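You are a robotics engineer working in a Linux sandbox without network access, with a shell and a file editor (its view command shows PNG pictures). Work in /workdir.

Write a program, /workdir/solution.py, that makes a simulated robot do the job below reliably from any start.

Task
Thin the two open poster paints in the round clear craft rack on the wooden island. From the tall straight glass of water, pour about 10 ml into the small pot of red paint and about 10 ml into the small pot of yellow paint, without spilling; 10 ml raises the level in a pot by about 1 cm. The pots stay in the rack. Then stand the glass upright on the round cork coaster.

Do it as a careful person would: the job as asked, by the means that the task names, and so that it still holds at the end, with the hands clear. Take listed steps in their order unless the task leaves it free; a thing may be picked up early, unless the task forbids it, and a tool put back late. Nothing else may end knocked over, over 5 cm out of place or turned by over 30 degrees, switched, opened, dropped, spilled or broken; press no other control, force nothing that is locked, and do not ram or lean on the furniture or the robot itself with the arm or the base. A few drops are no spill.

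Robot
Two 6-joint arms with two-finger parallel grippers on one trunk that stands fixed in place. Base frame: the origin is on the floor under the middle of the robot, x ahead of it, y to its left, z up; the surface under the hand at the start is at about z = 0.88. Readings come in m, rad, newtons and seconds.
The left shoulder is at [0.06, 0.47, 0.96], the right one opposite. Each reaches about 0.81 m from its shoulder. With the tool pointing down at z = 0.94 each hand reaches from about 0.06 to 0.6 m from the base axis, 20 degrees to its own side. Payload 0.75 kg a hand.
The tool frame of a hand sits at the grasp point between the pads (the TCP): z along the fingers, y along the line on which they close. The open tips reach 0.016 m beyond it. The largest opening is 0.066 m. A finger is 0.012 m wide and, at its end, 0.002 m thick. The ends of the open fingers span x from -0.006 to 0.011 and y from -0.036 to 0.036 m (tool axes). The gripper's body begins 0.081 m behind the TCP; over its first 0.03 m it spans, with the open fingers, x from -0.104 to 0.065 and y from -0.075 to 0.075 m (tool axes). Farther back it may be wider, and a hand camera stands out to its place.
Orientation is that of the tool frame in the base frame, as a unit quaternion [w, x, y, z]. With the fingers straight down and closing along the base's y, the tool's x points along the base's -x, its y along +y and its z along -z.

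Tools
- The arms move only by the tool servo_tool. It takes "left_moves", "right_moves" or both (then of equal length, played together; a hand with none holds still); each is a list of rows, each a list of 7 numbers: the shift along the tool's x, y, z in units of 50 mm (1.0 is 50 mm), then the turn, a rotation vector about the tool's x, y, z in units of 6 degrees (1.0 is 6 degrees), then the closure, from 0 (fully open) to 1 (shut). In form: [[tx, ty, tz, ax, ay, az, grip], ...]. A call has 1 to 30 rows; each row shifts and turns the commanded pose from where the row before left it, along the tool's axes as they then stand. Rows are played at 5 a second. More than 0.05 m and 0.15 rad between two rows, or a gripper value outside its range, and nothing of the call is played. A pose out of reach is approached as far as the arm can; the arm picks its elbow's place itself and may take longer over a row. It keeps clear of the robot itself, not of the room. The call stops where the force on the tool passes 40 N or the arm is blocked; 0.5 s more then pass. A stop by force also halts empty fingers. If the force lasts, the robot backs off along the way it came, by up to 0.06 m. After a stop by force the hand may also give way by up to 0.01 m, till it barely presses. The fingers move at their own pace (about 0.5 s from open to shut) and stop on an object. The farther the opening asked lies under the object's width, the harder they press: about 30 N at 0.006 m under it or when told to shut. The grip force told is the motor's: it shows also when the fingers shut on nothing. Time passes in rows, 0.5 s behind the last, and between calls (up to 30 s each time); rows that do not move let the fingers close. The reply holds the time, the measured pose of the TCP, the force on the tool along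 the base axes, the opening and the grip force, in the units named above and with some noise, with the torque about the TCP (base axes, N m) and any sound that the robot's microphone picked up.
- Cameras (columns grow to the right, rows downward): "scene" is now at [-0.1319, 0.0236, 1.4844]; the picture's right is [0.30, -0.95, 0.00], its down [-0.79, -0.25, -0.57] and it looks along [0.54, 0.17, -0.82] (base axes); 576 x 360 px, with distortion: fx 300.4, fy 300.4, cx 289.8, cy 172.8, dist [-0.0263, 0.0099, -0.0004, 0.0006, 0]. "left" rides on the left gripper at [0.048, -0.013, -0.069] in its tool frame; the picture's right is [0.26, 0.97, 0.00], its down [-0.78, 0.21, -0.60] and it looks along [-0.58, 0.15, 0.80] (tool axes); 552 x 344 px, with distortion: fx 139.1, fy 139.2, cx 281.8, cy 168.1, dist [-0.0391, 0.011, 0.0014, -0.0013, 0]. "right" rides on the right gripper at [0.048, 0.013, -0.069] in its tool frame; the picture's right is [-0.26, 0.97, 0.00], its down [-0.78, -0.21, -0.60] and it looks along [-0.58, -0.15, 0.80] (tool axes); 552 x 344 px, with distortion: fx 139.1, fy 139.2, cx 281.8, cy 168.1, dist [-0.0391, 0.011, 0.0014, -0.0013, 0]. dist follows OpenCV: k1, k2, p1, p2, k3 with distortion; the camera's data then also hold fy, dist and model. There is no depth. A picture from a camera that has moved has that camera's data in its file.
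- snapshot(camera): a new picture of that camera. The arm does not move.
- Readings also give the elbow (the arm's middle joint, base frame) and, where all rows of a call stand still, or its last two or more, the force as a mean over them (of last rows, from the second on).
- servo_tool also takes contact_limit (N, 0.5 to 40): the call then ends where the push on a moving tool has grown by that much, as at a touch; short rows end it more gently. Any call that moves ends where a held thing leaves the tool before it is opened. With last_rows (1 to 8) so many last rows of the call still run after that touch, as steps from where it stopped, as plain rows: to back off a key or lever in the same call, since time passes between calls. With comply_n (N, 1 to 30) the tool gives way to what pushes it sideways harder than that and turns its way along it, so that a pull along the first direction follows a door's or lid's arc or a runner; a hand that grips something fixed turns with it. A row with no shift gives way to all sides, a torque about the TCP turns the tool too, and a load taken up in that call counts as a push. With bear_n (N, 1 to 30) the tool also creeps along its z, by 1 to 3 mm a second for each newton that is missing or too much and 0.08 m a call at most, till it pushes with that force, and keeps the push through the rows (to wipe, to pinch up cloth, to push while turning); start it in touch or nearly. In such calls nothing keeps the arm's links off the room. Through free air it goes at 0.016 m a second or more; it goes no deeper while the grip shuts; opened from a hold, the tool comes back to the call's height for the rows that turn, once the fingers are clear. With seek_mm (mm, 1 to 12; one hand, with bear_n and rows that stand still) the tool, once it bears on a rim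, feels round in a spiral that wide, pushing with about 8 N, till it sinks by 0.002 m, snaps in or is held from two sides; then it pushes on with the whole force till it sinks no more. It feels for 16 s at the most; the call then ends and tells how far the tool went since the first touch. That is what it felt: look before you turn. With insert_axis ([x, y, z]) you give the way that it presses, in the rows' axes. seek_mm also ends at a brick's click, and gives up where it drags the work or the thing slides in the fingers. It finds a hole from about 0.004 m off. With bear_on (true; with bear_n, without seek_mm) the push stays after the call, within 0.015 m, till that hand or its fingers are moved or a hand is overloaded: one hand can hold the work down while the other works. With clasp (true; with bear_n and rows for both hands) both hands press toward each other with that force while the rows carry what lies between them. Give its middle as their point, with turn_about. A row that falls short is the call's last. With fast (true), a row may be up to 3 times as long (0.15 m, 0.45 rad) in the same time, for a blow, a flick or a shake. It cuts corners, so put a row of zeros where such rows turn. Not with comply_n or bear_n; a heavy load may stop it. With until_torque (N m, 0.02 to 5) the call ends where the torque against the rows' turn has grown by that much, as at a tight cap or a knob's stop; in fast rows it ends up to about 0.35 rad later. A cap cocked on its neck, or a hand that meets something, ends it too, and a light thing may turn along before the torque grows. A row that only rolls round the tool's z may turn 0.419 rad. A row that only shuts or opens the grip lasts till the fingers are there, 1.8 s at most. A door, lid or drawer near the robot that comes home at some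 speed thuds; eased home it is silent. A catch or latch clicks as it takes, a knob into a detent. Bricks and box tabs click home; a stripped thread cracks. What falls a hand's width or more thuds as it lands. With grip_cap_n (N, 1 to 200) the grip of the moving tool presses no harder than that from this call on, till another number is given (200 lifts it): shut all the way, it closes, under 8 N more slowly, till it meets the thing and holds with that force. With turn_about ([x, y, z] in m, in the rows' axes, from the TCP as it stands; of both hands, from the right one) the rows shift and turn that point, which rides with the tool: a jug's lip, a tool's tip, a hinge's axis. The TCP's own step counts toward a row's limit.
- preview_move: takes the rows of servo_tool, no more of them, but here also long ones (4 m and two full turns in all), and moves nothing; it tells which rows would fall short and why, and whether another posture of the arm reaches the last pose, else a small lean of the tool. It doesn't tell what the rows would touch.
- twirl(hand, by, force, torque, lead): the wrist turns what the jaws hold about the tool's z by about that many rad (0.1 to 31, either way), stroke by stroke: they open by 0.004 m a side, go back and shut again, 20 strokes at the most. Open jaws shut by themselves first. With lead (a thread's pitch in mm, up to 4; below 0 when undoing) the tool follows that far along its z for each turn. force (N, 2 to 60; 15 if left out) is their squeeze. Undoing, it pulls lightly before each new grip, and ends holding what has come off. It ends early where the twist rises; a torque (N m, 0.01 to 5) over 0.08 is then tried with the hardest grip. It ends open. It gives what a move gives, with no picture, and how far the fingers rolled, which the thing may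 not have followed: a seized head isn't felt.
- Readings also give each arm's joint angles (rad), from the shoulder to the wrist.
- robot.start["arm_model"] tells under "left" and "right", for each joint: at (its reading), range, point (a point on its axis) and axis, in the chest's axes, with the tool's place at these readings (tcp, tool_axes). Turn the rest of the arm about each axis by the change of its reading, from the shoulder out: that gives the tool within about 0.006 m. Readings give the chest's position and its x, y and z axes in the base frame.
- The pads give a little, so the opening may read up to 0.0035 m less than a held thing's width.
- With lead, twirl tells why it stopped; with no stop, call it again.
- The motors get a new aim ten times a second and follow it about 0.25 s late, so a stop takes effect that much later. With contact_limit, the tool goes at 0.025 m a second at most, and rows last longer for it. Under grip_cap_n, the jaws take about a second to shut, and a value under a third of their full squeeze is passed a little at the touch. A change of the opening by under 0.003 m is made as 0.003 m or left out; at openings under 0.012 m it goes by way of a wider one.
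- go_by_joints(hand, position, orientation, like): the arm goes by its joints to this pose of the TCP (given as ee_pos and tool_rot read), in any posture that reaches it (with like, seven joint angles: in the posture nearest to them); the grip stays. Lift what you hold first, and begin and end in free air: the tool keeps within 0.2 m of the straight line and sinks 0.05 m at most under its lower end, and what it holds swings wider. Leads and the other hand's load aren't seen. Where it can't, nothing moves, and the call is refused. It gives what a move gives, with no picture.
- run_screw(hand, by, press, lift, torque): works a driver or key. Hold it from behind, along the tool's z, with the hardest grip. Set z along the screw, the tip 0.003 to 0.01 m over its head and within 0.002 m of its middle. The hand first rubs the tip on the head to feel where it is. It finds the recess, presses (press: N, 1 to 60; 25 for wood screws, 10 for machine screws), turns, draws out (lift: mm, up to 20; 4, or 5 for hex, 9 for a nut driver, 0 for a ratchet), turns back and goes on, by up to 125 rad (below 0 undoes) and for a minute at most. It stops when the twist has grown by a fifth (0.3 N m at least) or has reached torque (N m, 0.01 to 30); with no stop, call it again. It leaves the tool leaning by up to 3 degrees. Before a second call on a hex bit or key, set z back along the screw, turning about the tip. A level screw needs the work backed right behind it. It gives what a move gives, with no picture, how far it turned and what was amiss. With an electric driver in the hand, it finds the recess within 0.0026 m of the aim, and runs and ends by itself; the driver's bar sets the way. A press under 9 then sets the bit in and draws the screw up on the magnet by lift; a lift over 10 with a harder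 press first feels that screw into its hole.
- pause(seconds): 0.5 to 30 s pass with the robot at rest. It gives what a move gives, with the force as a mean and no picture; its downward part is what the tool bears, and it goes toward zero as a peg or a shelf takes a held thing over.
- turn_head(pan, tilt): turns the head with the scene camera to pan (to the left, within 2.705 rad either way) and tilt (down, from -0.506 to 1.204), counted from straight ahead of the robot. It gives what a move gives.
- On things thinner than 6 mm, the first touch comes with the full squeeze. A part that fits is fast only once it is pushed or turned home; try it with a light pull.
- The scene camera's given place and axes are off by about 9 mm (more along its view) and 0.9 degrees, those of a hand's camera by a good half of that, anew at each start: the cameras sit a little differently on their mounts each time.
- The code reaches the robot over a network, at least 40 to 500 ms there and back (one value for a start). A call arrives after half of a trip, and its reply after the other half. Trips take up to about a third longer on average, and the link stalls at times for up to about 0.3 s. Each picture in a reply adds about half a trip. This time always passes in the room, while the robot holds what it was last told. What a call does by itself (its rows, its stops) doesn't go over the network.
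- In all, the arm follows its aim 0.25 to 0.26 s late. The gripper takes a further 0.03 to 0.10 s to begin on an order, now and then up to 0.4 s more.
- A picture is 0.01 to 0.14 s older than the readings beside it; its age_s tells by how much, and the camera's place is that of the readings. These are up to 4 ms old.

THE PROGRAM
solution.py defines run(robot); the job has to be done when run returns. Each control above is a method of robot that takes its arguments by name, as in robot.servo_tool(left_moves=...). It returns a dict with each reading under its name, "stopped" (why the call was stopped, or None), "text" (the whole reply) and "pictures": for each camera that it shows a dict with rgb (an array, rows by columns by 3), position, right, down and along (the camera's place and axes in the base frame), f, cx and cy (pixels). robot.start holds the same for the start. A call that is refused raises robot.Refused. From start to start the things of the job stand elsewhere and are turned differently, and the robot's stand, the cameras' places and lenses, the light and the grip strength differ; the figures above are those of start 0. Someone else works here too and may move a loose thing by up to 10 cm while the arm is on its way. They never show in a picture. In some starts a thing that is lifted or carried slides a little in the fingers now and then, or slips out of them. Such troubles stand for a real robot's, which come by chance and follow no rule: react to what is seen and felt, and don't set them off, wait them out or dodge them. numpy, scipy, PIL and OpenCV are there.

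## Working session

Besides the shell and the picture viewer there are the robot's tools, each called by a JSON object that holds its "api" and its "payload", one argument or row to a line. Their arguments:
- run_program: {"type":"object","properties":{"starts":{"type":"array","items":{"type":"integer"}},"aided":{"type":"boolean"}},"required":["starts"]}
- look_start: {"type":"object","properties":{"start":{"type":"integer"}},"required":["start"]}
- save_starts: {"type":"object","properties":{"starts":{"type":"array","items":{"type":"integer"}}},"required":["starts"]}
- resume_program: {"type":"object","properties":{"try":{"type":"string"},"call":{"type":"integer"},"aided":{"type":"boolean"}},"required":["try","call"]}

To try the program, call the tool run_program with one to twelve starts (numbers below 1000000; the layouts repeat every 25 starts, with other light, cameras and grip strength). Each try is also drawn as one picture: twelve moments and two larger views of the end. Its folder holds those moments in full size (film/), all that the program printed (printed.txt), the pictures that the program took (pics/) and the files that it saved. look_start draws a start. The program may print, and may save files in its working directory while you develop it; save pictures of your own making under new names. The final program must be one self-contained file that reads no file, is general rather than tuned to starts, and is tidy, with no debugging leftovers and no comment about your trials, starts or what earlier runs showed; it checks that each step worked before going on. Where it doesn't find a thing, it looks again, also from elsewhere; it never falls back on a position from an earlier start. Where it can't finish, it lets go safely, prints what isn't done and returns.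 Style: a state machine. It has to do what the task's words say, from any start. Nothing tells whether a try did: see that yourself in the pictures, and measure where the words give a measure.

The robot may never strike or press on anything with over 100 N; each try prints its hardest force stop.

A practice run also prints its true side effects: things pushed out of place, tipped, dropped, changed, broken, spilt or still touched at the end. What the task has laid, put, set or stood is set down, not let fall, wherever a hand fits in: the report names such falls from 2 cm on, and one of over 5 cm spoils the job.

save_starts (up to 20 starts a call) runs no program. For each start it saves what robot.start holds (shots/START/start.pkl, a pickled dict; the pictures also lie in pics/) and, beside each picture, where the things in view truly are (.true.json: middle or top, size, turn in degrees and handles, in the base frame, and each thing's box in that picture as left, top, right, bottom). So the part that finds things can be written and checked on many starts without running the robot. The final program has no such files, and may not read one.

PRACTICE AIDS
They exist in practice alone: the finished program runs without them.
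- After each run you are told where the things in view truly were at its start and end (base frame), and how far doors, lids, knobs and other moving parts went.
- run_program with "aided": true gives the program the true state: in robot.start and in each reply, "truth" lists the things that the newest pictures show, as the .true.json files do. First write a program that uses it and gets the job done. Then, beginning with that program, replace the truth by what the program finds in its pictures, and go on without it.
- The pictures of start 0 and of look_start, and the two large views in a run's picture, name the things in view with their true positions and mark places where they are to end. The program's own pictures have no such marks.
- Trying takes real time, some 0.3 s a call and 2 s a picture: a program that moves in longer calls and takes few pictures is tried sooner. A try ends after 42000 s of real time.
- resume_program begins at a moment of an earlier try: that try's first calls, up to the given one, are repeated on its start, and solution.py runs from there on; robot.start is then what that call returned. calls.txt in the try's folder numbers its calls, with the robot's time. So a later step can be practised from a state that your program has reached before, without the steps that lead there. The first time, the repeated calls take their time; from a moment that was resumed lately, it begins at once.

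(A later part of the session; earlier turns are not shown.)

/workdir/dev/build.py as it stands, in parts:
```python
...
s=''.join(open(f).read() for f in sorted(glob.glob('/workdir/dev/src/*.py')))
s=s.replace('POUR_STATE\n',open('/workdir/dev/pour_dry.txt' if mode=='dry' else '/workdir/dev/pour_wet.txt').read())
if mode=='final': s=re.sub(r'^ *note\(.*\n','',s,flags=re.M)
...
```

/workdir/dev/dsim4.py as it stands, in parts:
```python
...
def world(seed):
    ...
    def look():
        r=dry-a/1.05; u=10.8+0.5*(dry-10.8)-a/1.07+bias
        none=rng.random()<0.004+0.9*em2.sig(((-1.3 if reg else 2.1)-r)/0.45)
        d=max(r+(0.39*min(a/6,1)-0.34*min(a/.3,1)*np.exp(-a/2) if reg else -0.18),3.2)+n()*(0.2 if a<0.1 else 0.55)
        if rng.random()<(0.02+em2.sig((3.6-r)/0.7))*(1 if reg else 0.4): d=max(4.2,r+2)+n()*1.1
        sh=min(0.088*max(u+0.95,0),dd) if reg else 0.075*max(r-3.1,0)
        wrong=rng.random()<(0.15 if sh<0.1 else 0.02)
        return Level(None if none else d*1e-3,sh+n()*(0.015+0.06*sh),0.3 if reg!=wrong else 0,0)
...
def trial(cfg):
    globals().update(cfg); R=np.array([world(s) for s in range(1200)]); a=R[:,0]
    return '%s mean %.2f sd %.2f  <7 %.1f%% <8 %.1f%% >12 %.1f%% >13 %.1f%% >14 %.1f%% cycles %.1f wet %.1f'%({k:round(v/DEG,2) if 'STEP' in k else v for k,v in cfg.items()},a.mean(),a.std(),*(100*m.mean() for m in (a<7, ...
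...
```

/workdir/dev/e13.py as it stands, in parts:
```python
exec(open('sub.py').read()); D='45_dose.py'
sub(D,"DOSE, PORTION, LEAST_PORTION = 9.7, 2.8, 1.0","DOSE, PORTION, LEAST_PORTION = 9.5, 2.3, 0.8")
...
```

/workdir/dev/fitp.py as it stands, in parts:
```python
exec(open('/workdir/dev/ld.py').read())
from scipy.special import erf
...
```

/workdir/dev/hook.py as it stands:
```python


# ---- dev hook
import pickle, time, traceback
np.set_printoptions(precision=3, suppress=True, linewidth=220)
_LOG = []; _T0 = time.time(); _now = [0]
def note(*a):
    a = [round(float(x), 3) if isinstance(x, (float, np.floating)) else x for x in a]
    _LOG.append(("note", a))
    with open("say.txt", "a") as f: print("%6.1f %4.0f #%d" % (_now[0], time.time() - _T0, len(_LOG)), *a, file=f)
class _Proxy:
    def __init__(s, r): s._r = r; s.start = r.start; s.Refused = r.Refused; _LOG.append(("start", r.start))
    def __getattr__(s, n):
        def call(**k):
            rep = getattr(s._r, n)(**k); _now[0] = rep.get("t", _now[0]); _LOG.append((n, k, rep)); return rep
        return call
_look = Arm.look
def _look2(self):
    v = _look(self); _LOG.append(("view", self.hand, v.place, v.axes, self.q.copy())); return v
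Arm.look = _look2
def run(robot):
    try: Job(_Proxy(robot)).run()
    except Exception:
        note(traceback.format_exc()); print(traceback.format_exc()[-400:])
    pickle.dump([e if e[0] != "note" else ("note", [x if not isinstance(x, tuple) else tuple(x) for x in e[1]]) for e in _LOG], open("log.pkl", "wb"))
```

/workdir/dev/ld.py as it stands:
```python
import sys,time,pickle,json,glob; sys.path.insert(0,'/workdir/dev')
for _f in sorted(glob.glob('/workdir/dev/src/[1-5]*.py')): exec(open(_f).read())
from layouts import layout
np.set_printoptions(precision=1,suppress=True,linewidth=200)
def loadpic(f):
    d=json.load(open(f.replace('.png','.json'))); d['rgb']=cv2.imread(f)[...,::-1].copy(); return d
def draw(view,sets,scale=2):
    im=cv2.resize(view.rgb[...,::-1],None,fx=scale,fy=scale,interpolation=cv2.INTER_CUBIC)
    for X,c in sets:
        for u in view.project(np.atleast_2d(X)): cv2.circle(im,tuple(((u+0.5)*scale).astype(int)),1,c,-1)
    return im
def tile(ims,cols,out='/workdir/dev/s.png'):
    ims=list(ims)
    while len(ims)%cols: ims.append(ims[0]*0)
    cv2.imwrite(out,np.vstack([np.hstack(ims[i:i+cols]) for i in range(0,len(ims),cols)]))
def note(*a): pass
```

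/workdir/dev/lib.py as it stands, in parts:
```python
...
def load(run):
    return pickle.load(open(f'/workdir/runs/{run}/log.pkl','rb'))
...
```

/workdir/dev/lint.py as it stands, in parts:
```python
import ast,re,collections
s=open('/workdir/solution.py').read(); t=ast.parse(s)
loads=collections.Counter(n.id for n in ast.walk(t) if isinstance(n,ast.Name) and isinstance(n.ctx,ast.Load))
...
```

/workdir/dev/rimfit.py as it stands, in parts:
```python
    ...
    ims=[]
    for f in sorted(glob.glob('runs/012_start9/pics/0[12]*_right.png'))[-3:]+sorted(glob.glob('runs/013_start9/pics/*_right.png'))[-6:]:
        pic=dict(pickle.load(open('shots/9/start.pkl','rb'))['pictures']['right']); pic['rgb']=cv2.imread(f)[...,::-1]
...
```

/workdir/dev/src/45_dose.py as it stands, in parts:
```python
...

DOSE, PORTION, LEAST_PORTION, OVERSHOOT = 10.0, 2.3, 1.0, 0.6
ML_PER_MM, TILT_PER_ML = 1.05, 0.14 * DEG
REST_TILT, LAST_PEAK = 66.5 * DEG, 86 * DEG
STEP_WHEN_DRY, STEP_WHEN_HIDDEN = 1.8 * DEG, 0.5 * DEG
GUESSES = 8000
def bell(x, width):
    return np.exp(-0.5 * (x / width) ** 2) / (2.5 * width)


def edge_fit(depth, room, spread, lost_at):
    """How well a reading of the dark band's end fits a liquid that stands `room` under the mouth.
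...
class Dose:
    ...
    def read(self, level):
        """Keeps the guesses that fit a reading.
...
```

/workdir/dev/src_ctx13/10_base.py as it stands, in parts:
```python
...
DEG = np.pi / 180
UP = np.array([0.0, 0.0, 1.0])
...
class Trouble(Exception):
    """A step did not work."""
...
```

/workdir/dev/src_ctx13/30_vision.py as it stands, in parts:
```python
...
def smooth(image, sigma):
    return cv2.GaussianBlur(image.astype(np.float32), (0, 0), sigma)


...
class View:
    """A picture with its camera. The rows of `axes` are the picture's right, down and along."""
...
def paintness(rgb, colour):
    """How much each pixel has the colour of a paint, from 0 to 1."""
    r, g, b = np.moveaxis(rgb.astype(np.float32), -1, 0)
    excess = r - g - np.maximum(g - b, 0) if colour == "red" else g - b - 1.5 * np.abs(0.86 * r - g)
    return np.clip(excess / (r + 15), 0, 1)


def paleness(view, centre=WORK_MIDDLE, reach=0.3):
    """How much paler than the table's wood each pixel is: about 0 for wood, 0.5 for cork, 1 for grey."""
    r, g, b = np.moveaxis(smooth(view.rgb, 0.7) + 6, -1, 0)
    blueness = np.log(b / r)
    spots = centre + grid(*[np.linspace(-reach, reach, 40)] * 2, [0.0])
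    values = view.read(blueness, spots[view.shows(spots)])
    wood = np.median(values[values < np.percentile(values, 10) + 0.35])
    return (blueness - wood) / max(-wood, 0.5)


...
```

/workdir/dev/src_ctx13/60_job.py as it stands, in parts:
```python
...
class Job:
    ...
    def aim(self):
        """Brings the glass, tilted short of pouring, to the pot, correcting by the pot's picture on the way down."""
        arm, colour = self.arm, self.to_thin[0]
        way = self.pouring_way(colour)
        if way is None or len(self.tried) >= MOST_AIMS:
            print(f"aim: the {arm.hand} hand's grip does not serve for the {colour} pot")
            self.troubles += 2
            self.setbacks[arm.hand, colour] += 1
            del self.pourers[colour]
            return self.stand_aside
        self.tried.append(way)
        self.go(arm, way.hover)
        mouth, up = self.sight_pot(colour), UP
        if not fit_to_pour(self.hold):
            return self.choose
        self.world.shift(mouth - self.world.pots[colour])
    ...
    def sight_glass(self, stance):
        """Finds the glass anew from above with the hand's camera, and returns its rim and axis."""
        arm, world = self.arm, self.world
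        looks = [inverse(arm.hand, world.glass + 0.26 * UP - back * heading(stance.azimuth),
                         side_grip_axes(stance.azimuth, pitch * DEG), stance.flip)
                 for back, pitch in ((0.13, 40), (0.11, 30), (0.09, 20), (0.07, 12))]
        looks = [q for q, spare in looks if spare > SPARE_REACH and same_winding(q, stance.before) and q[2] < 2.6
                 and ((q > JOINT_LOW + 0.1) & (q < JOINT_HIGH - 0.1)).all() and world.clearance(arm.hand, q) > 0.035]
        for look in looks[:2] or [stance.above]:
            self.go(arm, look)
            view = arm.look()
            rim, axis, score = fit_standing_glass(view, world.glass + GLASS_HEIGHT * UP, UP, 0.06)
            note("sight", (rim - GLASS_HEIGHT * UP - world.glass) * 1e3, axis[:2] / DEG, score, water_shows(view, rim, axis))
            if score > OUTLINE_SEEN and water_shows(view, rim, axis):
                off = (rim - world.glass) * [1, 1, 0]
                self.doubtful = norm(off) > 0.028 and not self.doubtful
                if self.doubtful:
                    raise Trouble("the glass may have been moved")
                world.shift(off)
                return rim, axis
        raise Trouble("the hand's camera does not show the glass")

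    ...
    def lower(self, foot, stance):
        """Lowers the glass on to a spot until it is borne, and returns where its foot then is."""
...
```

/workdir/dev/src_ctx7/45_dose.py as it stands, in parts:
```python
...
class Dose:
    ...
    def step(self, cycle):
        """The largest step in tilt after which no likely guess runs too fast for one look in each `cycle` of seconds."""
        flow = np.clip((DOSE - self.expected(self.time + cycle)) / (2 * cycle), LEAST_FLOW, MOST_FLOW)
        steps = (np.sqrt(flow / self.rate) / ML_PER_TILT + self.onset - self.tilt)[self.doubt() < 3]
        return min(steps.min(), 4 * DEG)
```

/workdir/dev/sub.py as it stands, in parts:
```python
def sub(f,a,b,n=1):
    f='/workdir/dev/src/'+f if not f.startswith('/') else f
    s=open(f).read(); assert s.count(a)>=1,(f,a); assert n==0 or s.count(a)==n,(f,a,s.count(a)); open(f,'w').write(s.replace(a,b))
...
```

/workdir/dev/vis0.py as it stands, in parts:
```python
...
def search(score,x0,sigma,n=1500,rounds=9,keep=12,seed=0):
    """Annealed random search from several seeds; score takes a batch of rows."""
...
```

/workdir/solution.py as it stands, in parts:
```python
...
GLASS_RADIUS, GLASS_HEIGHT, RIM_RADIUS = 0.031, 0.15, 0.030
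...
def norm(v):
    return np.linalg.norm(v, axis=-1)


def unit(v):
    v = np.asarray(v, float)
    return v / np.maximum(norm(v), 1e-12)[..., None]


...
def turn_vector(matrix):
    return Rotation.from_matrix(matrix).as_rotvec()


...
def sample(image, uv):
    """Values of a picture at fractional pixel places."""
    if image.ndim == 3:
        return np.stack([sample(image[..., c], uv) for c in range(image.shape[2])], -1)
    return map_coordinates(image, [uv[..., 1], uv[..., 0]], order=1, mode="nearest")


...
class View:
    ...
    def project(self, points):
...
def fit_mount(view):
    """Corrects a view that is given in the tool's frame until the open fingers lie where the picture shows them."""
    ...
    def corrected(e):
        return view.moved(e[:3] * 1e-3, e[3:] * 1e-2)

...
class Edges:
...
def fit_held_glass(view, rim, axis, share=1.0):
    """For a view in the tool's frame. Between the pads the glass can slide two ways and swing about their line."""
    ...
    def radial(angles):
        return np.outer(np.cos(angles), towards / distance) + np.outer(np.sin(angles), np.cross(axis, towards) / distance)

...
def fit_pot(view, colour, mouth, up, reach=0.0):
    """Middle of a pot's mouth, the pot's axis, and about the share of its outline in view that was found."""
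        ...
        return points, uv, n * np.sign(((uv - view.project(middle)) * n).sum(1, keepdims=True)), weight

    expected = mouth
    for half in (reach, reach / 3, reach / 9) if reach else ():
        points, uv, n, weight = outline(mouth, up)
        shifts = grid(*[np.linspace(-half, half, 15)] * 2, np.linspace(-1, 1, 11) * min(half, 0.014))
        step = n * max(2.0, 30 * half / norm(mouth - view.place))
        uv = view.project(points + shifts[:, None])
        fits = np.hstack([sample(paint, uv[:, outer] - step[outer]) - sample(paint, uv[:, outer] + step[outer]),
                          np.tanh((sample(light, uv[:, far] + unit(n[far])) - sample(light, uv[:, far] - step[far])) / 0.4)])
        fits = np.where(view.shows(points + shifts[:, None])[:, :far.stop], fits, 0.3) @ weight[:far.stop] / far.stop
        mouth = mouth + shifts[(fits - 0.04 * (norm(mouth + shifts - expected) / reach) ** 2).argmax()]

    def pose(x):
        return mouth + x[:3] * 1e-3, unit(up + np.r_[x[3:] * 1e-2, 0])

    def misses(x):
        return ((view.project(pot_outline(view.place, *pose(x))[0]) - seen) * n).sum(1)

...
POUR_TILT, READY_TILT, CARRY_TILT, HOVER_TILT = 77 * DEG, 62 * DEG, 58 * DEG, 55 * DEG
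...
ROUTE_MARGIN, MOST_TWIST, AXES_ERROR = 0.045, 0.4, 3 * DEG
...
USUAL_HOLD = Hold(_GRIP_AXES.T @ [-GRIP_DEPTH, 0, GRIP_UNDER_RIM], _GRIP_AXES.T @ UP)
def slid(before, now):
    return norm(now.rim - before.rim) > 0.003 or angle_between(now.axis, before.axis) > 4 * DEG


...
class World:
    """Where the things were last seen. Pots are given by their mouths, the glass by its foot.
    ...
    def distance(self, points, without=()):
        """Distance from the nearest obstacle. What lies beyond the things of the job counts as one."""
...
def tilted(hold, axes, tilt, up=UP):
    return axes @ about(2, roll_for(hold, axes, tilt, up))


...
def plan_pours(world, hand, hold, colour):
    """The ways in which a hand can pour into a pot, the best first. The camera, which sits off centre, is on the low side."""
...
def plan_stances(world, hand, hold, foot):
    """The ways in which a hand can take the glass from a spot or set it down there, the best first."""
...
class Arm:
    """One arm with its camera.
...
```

```bash
cd /workdir/dev; cat > slip.py <<'E'
import pickle,glob,numpy as np
np.set_printoptions(precision=3,suppress=True,linewidth=200)
for r in '018_start24 022_start4 022_start7 024_start109 027_start127 027_start131 028_start152 029_start145 030_start155 033_start149'.split():
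    L=pickle.load(open(f'/workdir/runs/{r}/log.pkl','rb')); S=[e for e in L if e[0]=='servo_tool']
    for i,e in enumerate(S):
        if e[2]['stopped'] and 'left the tool' in e[2]['stopped']:
            h='left' if 'left_moves' in e[1] else 'right'
            j=max(k for k in range(i) if h+'_moves' in S[k][1] and S[k][1][h+'_moves'][0][6]==0)
            g=S[j+1][2]
            print(r,h,e[2]['stopped'][:18],'of',len(e[1][h+'_moves']),'dt %.1f'%(e[2]['t']-g['t']),'moved',np.array(e[2][h+'_ee_pos'])-g[h+'_ee_pos'],'gap',g[h+'_finger_gap'],S[i-1][2][h+'_finger_gap'],e[2][h+'_finger_gap'],'force',g[h+'_gripper_force'],[l for l in e[2]['text'].split('\n') if 'sound' in l.lower() or 'thud' in l])
E
python slip.py
```

```text
018_start24 left stopped in row 10  of 15 dt 6.0 moved [0.001 0.001 0.083] gap 0.0593 0.0593 0.0 force 32.8 []
022_start4 right stopped in row 10  of 14 dt 6.2 moved [-0.003 -0.001  0.077] gap 0.0581 0.0581 0.0 force 33.2 []
022_start7 right stopped in row 9 ( of 13 dt 6.4 moved [-0.002 -0.001  0.079] gap 0.0595 0.0595 0.0 force 29.8 []
024_start109 right stopped in row 8 ( of 8 dt 12.9 moved [-0.103 -0.019  0.111] gap 0.0592 0.0592 0.0 force 33.2 []
027_start127 right stopped in row 12  of 14 dt 5.6 moved [-0.004 -0.001  0.09 ] gap 0.0592 0.0592 0.0 force 24.0 []
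027_start127 right stopped in row 12  of 12 dt 72.5 moved [ 0.168 -0.108  0.113] gap 0.0592 0.0581 0.0 force 23.4 ['heard: thud']
027_start131 right stopped in row 8 ( of 13 dt 5.6 moved [-0.001 -0.001  0.069] gap 0.0593 0.0592 0.0 force 24.1 []
028_start152 right stopped in row 5 ( of 5 dt 9.8 moved [-0.003 -0.002  0.135] gap 0.0597 0.0616 0.0 force 32.9 []
029_start145 right stopped in row 9 ( of 13 dt 6.1 moved [-0.001 -0.     0.077] gap 0.0593 0.0593 0.0 force 27.0 []
030_start155 left stopped in row 13  of 16 dt 7.5 moved [0.001 0.003 0.095] gap 0.0598 0.0598 0.0 force 25.1 []
033_start149 left stopped in row 8 ( of 13 dt 5.8 moved [-0.001  0.003  0.07 ] gap 0.0594 0.0594 0.0 force 24.6 []
033_start149 left stopped in row 8 ( of 13 dt 5.7 moved [-0.001  0.003  0.067] gap 0.0594 0.0594 0.0 force 23.7 []
```

```bash
cd /workdir/dev; grep -n "\.time" src/*.py pour_wet.txt hook.py; OMP_NUM_THREADS=1 timeout 560 python dsim4.py "[dict(PORTION=2.3,LEAST_PORTION=1.0,OVERSHOOT=0.6,STEP_WHEN_HIDDEN=0.5*DEG,STEP_WHEN_DRY=1.8*DEG),dict(PORTION=2.3,LEAST_PORTION=0.7,OVERSHOOT=0.2,STEP_WHEN_HIDDEN=0.5*DEG,STEP_WHEN_DRY=1.8*DEG),dict(PORTION=1.8,LEAST_PORTION=0.8,OVERSHOOT=0.5,STEP_WHEN_HIDDEN=0.4*DEG,STEP_WHEN_DRY=1.8*DEG),dict(PORTION=2.3,LEAST_PORTION=1.0,OVERSHOOT=0.6,STEP_WHEN_HIDDEN=0.25*DEG,STEP_WHEN_DRY=1.8*DEG)]"
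```

```text
src/50_arm.py:23:        self.time = reply["t"]
hook.py:6:_LOG = []; _T0 = time.time(); _now = [0]
hook.py:10:    with open("say.txt", "a") as f: print("%6.1f %4.0f #%d" % (_now[0], time.time() - _T0, len(_LOG)), *a, file=f)
{'DOSE': 10.0, 'PORTION': 2.3, 'LEAST_PORTION': 1.0, 'OVERSHOOT': 0.6, 'STEP_WHEN_HIDDEN': 0.5, 'STEP_WHEN_DRY': 1.8} mean 9.92 sd 1.47  <7 1.2% <8 6.1% >12 7.0% >13 2.7% >14 1.2% cycles 8.4 wet 5.9
{'DOSE': 10.0, 'PORTION': 2.3, 'LEAST_PORTION': 0.7, 'OVERSHOOT': 0.2, 'STEP_WHEN_HIDDEN': 0.5, 'STEP_WHEN_DRY': 1.8} mean 9.99 sd 1.46  <7 0.8% <8 4.2% >12 4.4% >13 1.8% >14 0.8% cycles 9.6 wet 7.0
{'DOSE': 10.0, 'PORTION': 1.8, 'LEAST_PORTION': 0.8, 'OVERSHOOT': 0.5, 'STEP_WHEN_HIDDEN': 0.4, 'STEP_WHEN_DRY': 1.8} mean 9.96 sd 1.51  <7 0.4% <8 5.2% >12 5.2% >13 1.5% >14 0.9% cycles 9.5 wet 6.9
{'DOSE': 10.0, 'PORTION': 2.3, 'LEAST_PORTION': 1.0, 'OVERSHOOT': 0.6, 'STEP_WHEN_HIDDEN': 0.25, 'STEP_WHEN_DRY': 1.8} mean 9.84 sd 1.36  <7 1.2% <8 6.3% >12 5.5% >13 2.0% >14 1.1% cycles 8.6 wet 6.0
```

```bash
cd /workdir/dev; cat > lv.py <<'E'
# last close picture of each pot, from the pictures of a try alone
exec(open('/workdir/dev/ld.py').read())
def frames(d):
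    out={}
    for f in sorted(glob.glob(d+'/pics/*_left.png')+glob.glob(d+'/pics/*_right.png'),key=lambda f:int(f.split('/')[-1].split('_')[0])):
        p=loadpic(f); v=View(p)
        if v.place[2]>1.06: continue
        for c in('red','yellow'):
            m=(paintness(v.rgb,c)>0.45).astype(np.uint8); m=cv2.morphologyEx(m,cv2.MORPH_CLOSE,np.ones((15,15),np.uint8)); n,lab,st,ce=cv2.connectedComponentsWithStats(m)
            if n>1:
                k=1+st[1:,4].argmax()
                if st[k,4]>2200 and abs(v.axes[0][2])>0.55: out.setdefault(c,[]).append((f,v,ce[k],st[k]))
    return out
ims=[]; S=int(sys.argv[2])
for d in sorted(glob.glob('/workdir/runs/%s_*'%sys.argv[1])):
    F=frames(d); txt=open(d+'/printed.txt').read()
    for c in('red','yellow'):
        if c not in F: continue
        import re; g=re.search(c+r' paint has got about ([\d.]+)',txt)
        for f,v,ce,st in (F[c][-1],):
            up=v.axes@UP; ang=np.degrees(np.arctan2(up[0],-up[1])); M=cv2.getRotationMatrix2D(tuple(ce),ang,S/125); M[:,2]+=S/2-ce
            im=cv2.warpAffine(v.rgb[...,::-1],M,(S,S),flags=cv2.INTER_CUBIC); cv2.putText(im,d.split('start')[-1]+' '+(g.group(1) if g else '-'),(3,14),0,0.5,(255,255,255),1); ims.append(im)
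tile(ims,6)
E
python lv.py 034 240
```

```text
(no output)
```

View /workdir/dev/s.png

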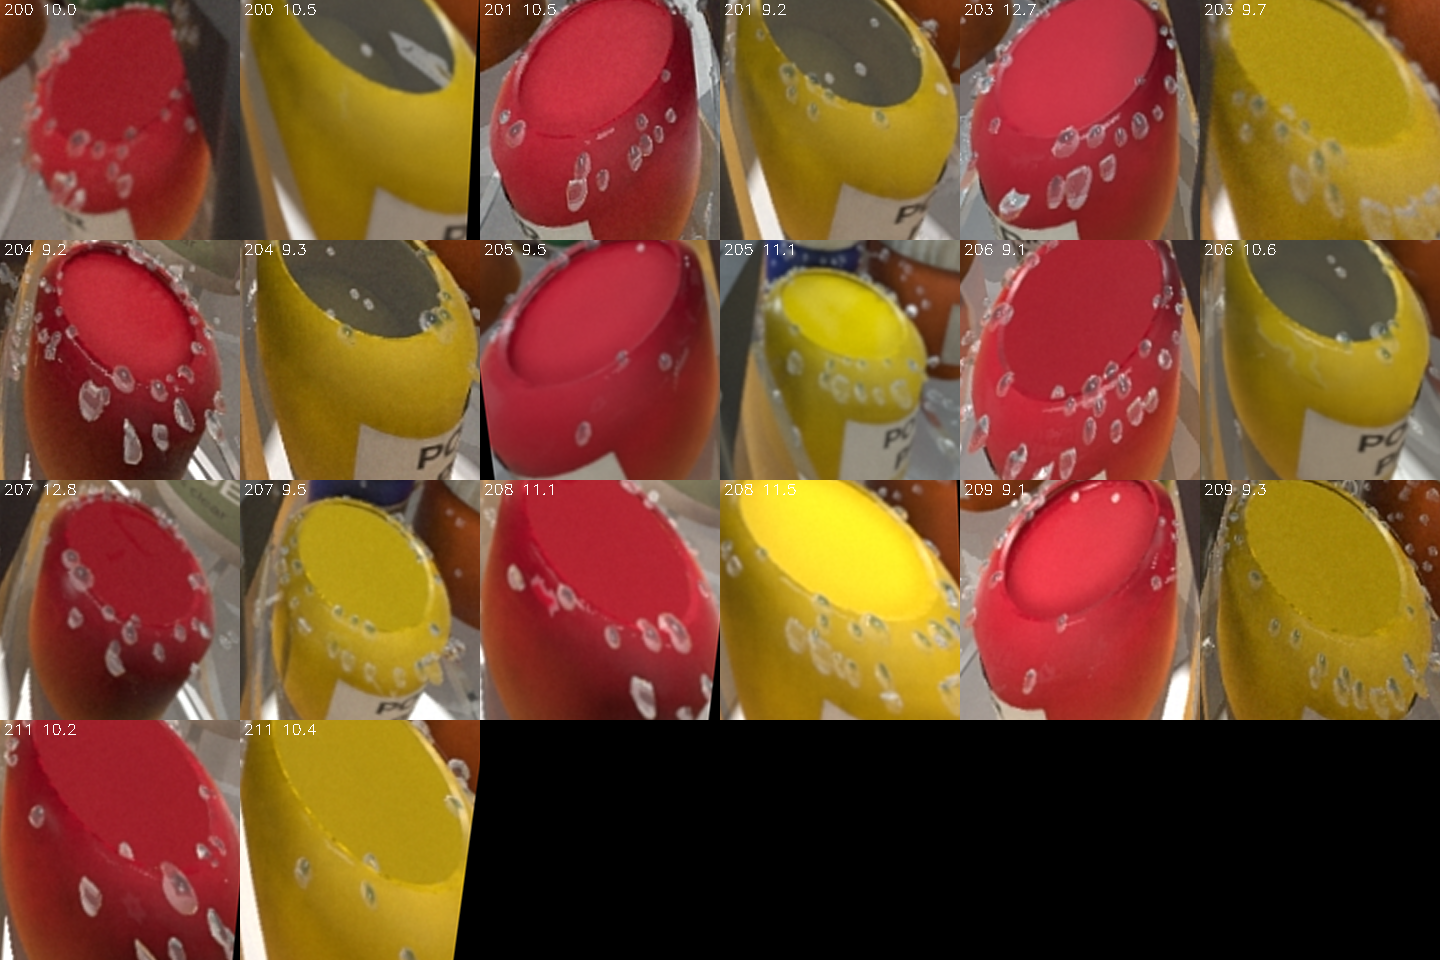

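```bash
cd /workdir/dev; sed -i 's/sh=min(0.088\*max(u+0.95,0),dd)/sh=min(0.09*max(u+0.95,0),dd)/; s/range(1200)/range(2000)/' dsim4.py; OMP_NUM_THREADS=1 timeout 570 python dsim4.py "[dict(PORTION=p,LEAST_PORTION=l,OVERSHOOT=o,STEP_WHEN_HIDDEN=h*DEG,STEP_WHEN_DRY=1.8*DEG) for p,l,o,h in [(2.3,1.0,.6,.5),(2.3,.8,.3,.4),(2.3,.8,.1,.4),(2.3,.7,.2,.3),(2.6,.8,.1,.4),(2.6,.8,-.1,.4)]]"
```

```text
{'DOSE': 10.0, 'PORTION': 2.3, 'LEAST_PORTION': 1.0, 'OVERSHOOT': 0.6, 'STEP_WHEN_HIDDEN': 0.5, 'STEP_WHEN_DRY': 1.8} mean 9.95 sd 1.41  <7 1.2% <8 6.2% >12 6.7% >13 2.8% >14 1.4% cycles 8.4 wet 5.9
{'DOSE': 10.0, 'PORTION': 2.3, 'LEAST_PORTION': 0.8, 'OVERSHOOT': 0.3, 'STEP_WHEN_HIDDEN': 0.4, 'STEP_WHEN_DRY': 1.8} mean 9.96 sd 1.44  <7 0.8% <8 4.5% >12 5.4% >13 2.1% >14 1.1% cycles 9.2 wet 6.6
{'DOSE': 10.0, 'PORTION': 2.3, 'LEAST_PORTION': 0.8, 'OVERSHOOT': 0.1, 'STEP_WHEN_HIDDEN': 0.4, 'STEP_WHEN_DRY': 1.8} mean 9.89 sd 1.38  <7 0.7% <8 4.7% >12 4.4% >13 1.5% >14 0.8% cycles 9.9 wet 7.2
{'DOSE': 10.0, 'PORTION': 2.3, 'LEAST_PORTION': 0.7, 'OVERSHOOT': 0.2, 'STEP_WHEN_HIDDEN': 0.3, 'STEP_WHEN_DRY': 1.8} mean 9.98 sd 1.39  <7 0.9% <8 3.8% >12 4.2% >13 2.1% >14 1.0% cycles 9.8 wet 7.1
{'DOSE': 10.0, 'PORTION': 2.6, 'LEAST_PORTION': 0.8, 'OVERSHOOT': 0.1, 'STEP_WHEN_HIDDEN': 0.4, 'STEP_WHEN_DRY': 1.8} mean 9.91 sd 1.43  <7 1.2% <8 5.2% >12 4.8% >13 2.2% >14 0.7% cycles 9.4 wet 6.8
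{'DOSE': 10.0, 'PORTION': 2.6, 'LEAST_PORTION': 0.8, 'OVERSHOOT': -0.1, 'STEP_WHEN_HIDDEN': 0.4, 'STEP_WHEN_DRY': 1.8} mean 9.86 sd 1.41  <7 0.5% <8 4.3% >12 4.5% >13 1.7% >14 0.8% cycles 10.1 wet 7.4
```

```bash
cd /workdir/dev; python - <<'E'
exec(open('sub.py').read())
sub('45_dose.py','10.0, 2.3, 1.0, 0.6','10.0, 2.3, 0.8, 0.3')
sub('45_dose.py','1.8 * DEG, 0.5 * DEG','1.8 * DEG, 0.4 * DEG')
sub(A,'''        self.time = reply["t"]\n''','')
sub(V,'r, g, b = np.moveaxis(smooth(view.rgb, 0.7) + 6, -1, 0)','r, _, b = np.moveaxis(smooth(view.rgb, 0.7) + 6, -1, 0)')
sub(J,'''        raise Trouble("the hand's camera does not show the glass")''','''        self.troubles += 2
        raise Trouble("the hand's camera does not show the glass")''')
E
python build.py final; python lint.py; awk 'length>124{print FILENAME":"FNR": "$0}' src/*.py pour_wet.txt | grep -v "note("; grep -h "does not show the glass" -c ../runs/02[4-9]*/printed.txt ../runs/03*/printed.txt | sort -n | uniq -c
```

```text
1722 lines
unused run
attr __doc__
attr __doc__
attr __doc__
attr __doc__
Counter({120: 11, 125: 8, 130: 2})
[]
src/32_close.py:146:     return fit_glass(view, pose, share * np.array([0.024, 0.012, 48 * DEG, 0, 0]), (0.0015, 0.002, 2 * DEG, 1.5 * DEG, 0.001),
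src/32_close.py:197:     """A pot as seen from `eye`: 46 points on its outline, 26 on the far and 10 on the near edge of its mouth, tangents, weights."""
src/32_close.py:238:                           np.tanh((sample(light, uv[:, far] + unit(n[far])) - sample(light, uv[:, far] - step[far])) / 0.4)])
src/40_plan.py:170:     """The ways in which a hand can pour into a pot, the best first. The camera, which sits off centre, is on the low side."""
src/40_plan.py:199:     score = (np.minimum(room, 0.024) + 0.3 * np.clip(room - 0.024, 0, 0.02) - 0.02 * np.maximum(0.6 - np.abs(q[0, usable, 4]), 0)
src/45_dose.py:74:         clouded = edge_fit(level.depth, room - 0.2, 0.5, 1.9) * (bell(level.shade - 0.075 * np.maximum(room - 3, 0), 0.04) + 0.05)
src/50_arm.py:58:         if "out of reach" in reply["text"] or norm(self.place - place) > 0.06 or norm(turn_vector(self.axes.T @ axes)) > 0.2:
src/50_arm.py:63:             self.drift = np.clip(self.drift + np.where(moved, off + moved * half, off - np.clip(off, -half, half)), -0.06, 0.06)
src/60_job.py:269:         """The hand that pours into a pot: the right one, which also reaches the coaster, unless the left does far better."""
src/60_job.py:339:         """The best way to pour with the present grip, or None. It shuns the ways that have failed, or stays near a given one."""
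    126 0
      1 3
      3 17
```

```bash
cd /workdir/dev; awk 'length>120{print FILENAME":"FNR": "$0}' src/*.py pour_wet.txt | grep -v "note("; grep -n "fit_held_glass\|relayed\|doubtful" src/*.py pour_wet.txt; cat sub.py; cp ../solution.py before_wrap.py
```

```text
src/32_close.py:37:         error = least_squares(lambda e: np.r_[((corrected(e).project(points) - seen) * n).sum(1) * (strength > 12) / 0.3,
src/32_close.py:54:     """Where the picture rises (or changes) most steeply along each normal, within a width in pixels, and by how much."""
src/32_close.py:90:     sides = rims + RIM_RADIUS * outward - np.tile(0.008 + 0.125 * np.linspace(0, 1, count // 2) ** 1.5, 2)[:, None] * axes
src/32_close.py:146:     return fit_glass(view, pose, share * np.array([0.024, 0.012, 48 * DEG, 0, 0]), (0.0015, 0.002, 2 * DEG, 1.5 * DEG, 0.001),
src/32_close.py:197:     """A pot as seen from `eye`: 46 points on its outline, 26 on the far and 10 on the near edge of its mouth, tangents, weights."""
src/32_close.py:203:         return np.outer(np.cos(angles), towards / distance) + np.outer(np.sin(angles), np.cross(axis, towards) / distance)
src/32_close.py:211:     shoulder_normals = unit(POT_SHOULDER * np.cos(slope)[:, None] * radial(angles) + np.outer(bulge * np.sin(slope), axis))
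src/32_close.py:238:                           np.tanh((sample(light, uv[:, far] + unit(n[far])) - sample(light, uv[:, far] - step[far])) / 0.4)])
src/40_plan.py:100:         tool = self.distance(place[..., None, :] + points @ np.swapaxes(axes, -1, -2), without) - AXES_ERROR * norm(points)
src/40_plan.py:170:     """The ways in which a hand can pour into a pot, the best first. The camera, which sits off centre, is on the low side."""
src/40_plan.py:199:     score = (np.minimum(room, 0.024) + 0.3 * np.clip(room - 0.024, 0, 0.02) - 0.02 * np.maximum(0.6 - np.abs(q[0, usable, 4]), 0)
src/45_dose.py:74:         clouded = edge_fit(level.depth, room - 0.2, 0.5, 1.9) * (bell(level.shade - 0.075 * np.maximum(room - 3, 0), 0.04) + 0.05)
src/45_dose.py:82:         """The greatest tilt that is expected to give no more than the next portion, and is unlikely to give much more."""
src/50_arm.py:58:         if "out of reach" in reply["text"] or norm(self.place - place) > 0.06 or norm(turn_vector(self.axes.T @ axes)) > 0.2:
src/50_arm.py:63:             self.drift = np.clip(self.drift + np.where(moved, off + moved * half, off - np.clip(off, -half, half)), -0.06, 0.06)
src/60_job.py:167:             arm.settle(raised(arm.hand, hold, place, axes, above), tilted(hold, axes, READY_TILT, up), 1 if above else 2)
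src/60_job.py:261:         print("Not done: " + "; ".join(undone) if undone else "Both paints are thinned and the glass is on the coaster.")
src/60_job.py:269:         """The hand that pours into a pot: the right one, which also reaches the coaster, unless the left does far better."""
src/60_job.py:339:         """The best way to pour with the present grip, or None. It shuns the ways that have failed, or stays near a given one."""
src/60_job.py:408:         """Pictures past the held glass: from here, then from where the hand has room, so far ahead, to the left and up."""
pour_wet.txt:24:         """Tips one portion into the pot, after bringing the lip back over it if the arm has sagged or the glass slid."""
src/32_close.py:139:def fit_held_glass(view, rim, axis, share=1.0):
src/60_job.py:32:        self.stale = self.doubtful = self.on_coaster = False
src/60_job.py:33:        self.troubles, self.relayed = 0, False
src/60_job.py:96:            if self.stance_score(hand, self.world.glass) < (0.0 if self.relayed else 0.014):
src/60_job.py:98:                self.setbacks[hand] += self.relayed
src/60_job.py:136:        self.relayed = False
src/60_job.py:198:        self.relayed = True
src/60_job.py:369:                self.doubtful = norm(off) > 0.028 and not self.doubtful
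src/60_job.py:370:                if self.doubtful:
src/60_job.py:395:            rim, axis, score = fit_held_glass(arm.in_tool(view), self.hold.rim - sunk * self.hold.axis, self.hold.axis)
def sub(f,a,b,n=1):
    f='/workdir/dev/src/'+f if not f.startswith('/') else f
    s=open(f).read(); assert s.count(a)>=1,(f,a); assert n==0 or s.count(a)==n,(f,a,s.count(a)); open(f,'w').write(s.replace(a,b))
def cut(f,start,end,new):
    f='/workdir/dev/src/'+f if not f.startswith('/') else f
    s=open(f).read(); i=s.index(start); j=s.index(end,i+1) if end else len(s); open(f,'w').write(s[:i]+new+s[j:])
B,K,V,C,P,A,J='10_base.py','20_kin.py','30_vision.py','32_close.py','40_plan.py','50_arm.py','60_job.py'
```

```bash
cd /workdir/dev; python - <<'E'
exec(open('sub.py').read())
D='45_dose.py'
sub(C,'''        error = least_squares(lambda e: np.r_[((corrected(e).project(points) - seen) * n).sum(1) * (strength > 12) / 0.3,
''','''        weight = (strength > 12) / 0.3
        error = least_squares(lambda e: np.r_[((corrected(e).project(points) - seen) * n).sum(1) * weight,
''')
sub(C,'most steeply along each normal, within a width in pixels, and by how much.','most along each normal, within a width in pixels, and by how much.')
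sub(C,'''    sides = rims + RIM_RADIUS * outward - np.tile(0.008 + 0.125 * np.linspace(0, 1, count // 2) ** 1.5, 2)[:, None] * axes
''','''    depths = np.tile(0.008 + 0.125 * np.linspace(0, 1, count // 2) ** 1.5, 2)
    sides = rims + RIM_RADIUS * outward - depths[:, None] * axes
''')
sub(C,'def fit_held_glass(view, rim, axis, share=1.0):','def fit_held_glass(view, rim, axis):')
sub(C,'share * np.array([0.024, 0.012, 48 * DEG, 0, 0])','(0.024, 0.012, 48 * DEG, 0, 0)')
sub(C,'''    """A pot as seen from `eye`: 46 points on its outline, 26 on the far and 10 on the near edge of its mouth, tangents, weights."""
''','''    """Points, tangents and weights of a pot seen from `eye`.

    46 points lie on its outline, then 26 on the far and 10 on the near edge of its mouth.
    """
''')
sub(C,'np.outer(np.cos(angles), towards / distance) + np.outer(np.sin(angles), np.cross(axis, towards) / distance)','(np.outer(np.cos(angles), towards) + np.outer(np.sin(angles), np.cross(axis, towards))) / distance')
sub(C,'''radial(angles) + np.outer(bulge * np.sin(slope), axis))''','''radial(angles)
                            + np.outer(bulge * np.sin(slope), axis))''')
sub(C,'''        fits = np.hstack([sample(paint, uv[:, outer] - step[outer]) - sample(paint, uv[:, outer] + step[outer]),
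                          np.tanh((sample(light, uv[:, far] + unit(n[far])) - sample(light, uv[:, far] - step[far])) / 0.4)])
''','''        body = sample(paint, uv[:, outer] - step[outer]) - sample(paint, uv[:, outer] + step[outer])
        far_edge = sample(light, uv[:, far] + unit(n[far])) - sample(light, uv[:, far] - step[far])
        fits = np.hstack([body, np.tanh(far_edge / 0.4)])
''')
sub(P,'''        tool = self.distance(place[..., None, :] + points @ np.swapaxes(axes, -1, -2), without) - AXES_ERROR * norm(points)
''','''        placed = place[..., None, :] + points @ np.swapaxes(axes, -1, -2)
        tool = self.distance(placed, without) - AXES_ERROR * norm(points)
''')
sub(P,'The ways in which a hand can pour into a pot, the best first. The camera, which sits off centre, is on the low side.','The ways in which a hand can pour into a pot with its off-centre camera on the low side, the best first.')
sub(P,''' - 0.02 * np.maximum(0.6 - np.abs(q[0, usable, 4]), 0)
             - 0.1 * np.maximum(0.06 - spare[0, usable], 0))''','''
             - 0.02 * np.maximum(0.6 - np.abs(q[0, usable, 4]), 0) - 0.1 * np.maximum(0.06 - spare[0, usable], 0))''')
sub(D,'''        clouded = edge_fit(level.depth, room - 0.2, 0.5, 1.9) * (bell(''','''        clouded = edge_fit(level.depth, room - 0.2, 0.5, 1.9)
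        clouded = clouded * (bell(''')
sub(D,'is expected to give no more than the next portion, and is unlikely to give much more.','is expected to give at most the next portion, and is unlikely to give much more.')
sub(A,'''        if "out of reach" in reply["text"] or norm(self.place - place) > 0.06 or norm(turn_vector(self.axes.T @ axes)) > 0.2:
''','''        astray = norm(self.place - place) > 0.06 or norm(turn_vector(self.axes.T @ axes)) > 0.2
        if astray or "out of reach" in reply["text"]:
''')
sub(A,'''            self.drift = np.clip(self.drift + np.where(moved, off + moved * half, off - np.clip(off, -half, half)), -0.06, 0.06)
''','''            unexplained = np.where(moved, off + moved * half, off - np.clip(off, -half, half))
            self.drift = np.clip(self.drift + unexplained, -0.06, 0.06)
''')
sub(J,'''tilted(hold, axes, READY_TILT, up), 1 if above else 2)''','''tilted(hold, axes, READY_TILT, up),
                       tries=1 if above else 2)''')
sub(J,'Both paints are thinned and the glass is on the coaster.','Both paints are thinned; the glass is on the coaster.')
sub(J,'The hand that pours into a pot: the right one, which also reaches the coaster, unless the left does far better.','The hand for a pot: the right one, which also reaches the coaster, unless the left does far better.')
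sub(J,'The best way to pour with the present grip, or None. It shuns the ways that have failed, or stays near a given one.','The best way to pour with the present grip, or None. It shuns failed ways, or stays near a given one.')
sub(J,'Pictures past the held glass: from here, then from where the hand has room, so far ahead, to the left and up.','Pictures past the held glass: from here, then from each shift (ahead, left, up) that there is room for.')
sub('/workdir/dev/pour_wet.txt','Tips one portion into the pot, after bringing the lip back over it if the arm has sagged or the glass slid.','Tips one portion into the pot, first bringing the lip back over it if the arm sagged or the glass slid.')
E
python build.py final; python lint.py; diff before_wrap.py ../solution.py | grep '^>' ; python - <<'E'
import importlib.util,json,cv2,numpy as np,glob
def mod(p):
    s=importlib.util.spec_from_file_location('m',p); m=importlib.util.module_from_spec(s); s.loader.exec_module(m); return m
def pic(f):
    d=json.load(open(f.replace('.png','.json'))); d['rgb']=cv2.imread(f)[...,::-1].copy(); return d
import pickle
st=pickle.load(open(sorted(glob.glob('/workdir/shots/*/start.pkl'))[0],'rb'))
class R: start=st
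for m in (mod('/workdir/dev/before_wrap.py'),mod('/workdir/solution.py')):
    a=m.Arm(R,'left'); mt=m.fit_mount(a.mount); v=m.View(pic('/workdir/runs/034_start202/pics/032_left.png'),mt.place,mt.axes)
    h=m.fit_held_glass(v,m.USUAL_HOLD.rim,m.USUAL_HOLD.axis)
    v=m.View(pic('/workdir/runs/034_start210/pics/037_left.png')); p=m.fit_pot(v,'red',np.array([.393,.208,.944]),m.UP,0.045)
    w=m.World({'red':np.array([.393,.208,.944]),'yellow':np.array([.408,.07,.944])},0.0)
    print(mt.place,h[0],h[2],p[0],p[2],m.plan_stances(w,'left',m.USUAL_HOLD,np.array([.437,-.053,.88]))[0].score,m.plan_pours(w,'left',m.USUAL_HOLD,'red')[0].score)
E
```

```text
1734 lines
unused run
attr __doc__
attr __doc__
attr __doc__
attr __doc__
Counter()
[]
>         weight = (strength > 12) / 0.3
>         error = least_squares(lambda e: np.r_[((corrected(e).project(points) - seen) * n).sum(1) * weight,
>     """Where the picture rises (or changes) most along each normal, within a width in pixels, and by how much."""
>     depths = np.tile(0.008 + 0.125 * np.linspace(0, 1, count // 2) ** 1.5, 2)
>     sides = rims + RIM_RADIUS * outward - depths[:, None] * axes
> def fit_held_glass(view, rim, axis):
>     return fit_glass(view, pose, (0.024, 0.012, 48 * DEG, 0, 0), (0.0015, 0.002, 2 * DEG, 1.5 * DEG, 0.001),
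>     """Points, tangents and weights of a pot seen from `eye`.
> 
>     46 points lie on its outline, then 26 on the far and 10 on the near edge of its mouth.
>     """
>         return (np.outer(np.cos(angles), towards) + np.outer(np.sin(angles), np.cross(axis, towards))) / distance
>     shoulder_normals = unit(POT_SHOULDER * np.cos(slope)[:, None] * radial(angles)
>                             + np.outer(bulge * np.sin(slope), axis))
>         body = sample(paint, uv[:, outer] - step[outer]) - sample(paint, uv[:, outer] + step[outer])
>         far_edge = sample(light, uv[:, far] + unit(n[far])) - sample(light, uv[:, far] - step[far])
>         fits = np.hstack([body, np.tanh(far_edge / 0.4)])
>         placed = place[..., None, :] + points @ np.swapaxes(axes, -1, -2)
>         tool = self.distance(placed, without) - AXES_ERROR * norm(points)
>     """The ways in which a hand can pour into a pot with its off-centre camera on the low side, the best first."""
>     score = (np.minimum(room, 0.024) + 0.3 * np.clip(room - 0.024, 0, 0.02)
>              - 0.02 * np.maximum(0.6 - np.abs(q[0, usable, 4]), 0) - 0.1 * np.maximum(0.06 - spare[0, usable], 0))
>         clouded = edge_fit(level.depth, room - 0.2, 0.5, 1.9)
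>         clouded = clouded * (bell(level.shade - 0.075 * np.maximum(room - 3, 0), 0.04) + 0.05)
>         """The greatest tilt that is expected to give at most the next portion, and is unlikely to give much more."""
>         astray = norm(self.place - place) > 0.06 or norm(turn_vector(self.axes.T @ axes)) > 0.2
>         if astray or "out of reach" in reply["text"]:
>             unexplained = np.where(moved, off + moved * half, off - np.clip(off, -half, half))
>             self.drift = np.clip(self.drift + unexplained, -0.06, 0.06)
>             arm.settle(raised(arm.hand, hold, place, axes, above), tilted(hold, axes, READY_TILT, up),
>                        tries=1 if above else 2)
>         """Tips one portion into the pot, first bringing the lip back over it if the arm sagged or the glass slid."""
>         print("Not done: " + "; ".join(undone) if undone else "Both paints are thinned; the glass is on the coaster.")
>         """The hand for a pot: the right one, which also reaches the coaster, unless the left does far better."""
>         """The best way to pour with the present grip, or None. It shuns failed ways, or stays near a given one."""
>         """Pictures past the held glass: from here, then from each shift (ahead, left, up) that there is room for."""
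[ 0.0479678  -0.01249483 -0.06507126] [ 0.03648871 -0.00210852 -0.00863927] 0.6502337171019413 [0.40221132 0.20635258 0.94626338] 0.6914893617021277 0.024795775491987776 0.006133966486319302
[ 0.0479678  -0.01249483 -0.06507126] [ 0.03648871 -0.00210852 -0.00863927] 0.6502337171019413 [0.40221132 0.20635256 0.94626334] 0.6914893617021277 0.024795775491987776 0.006133966486319302
```

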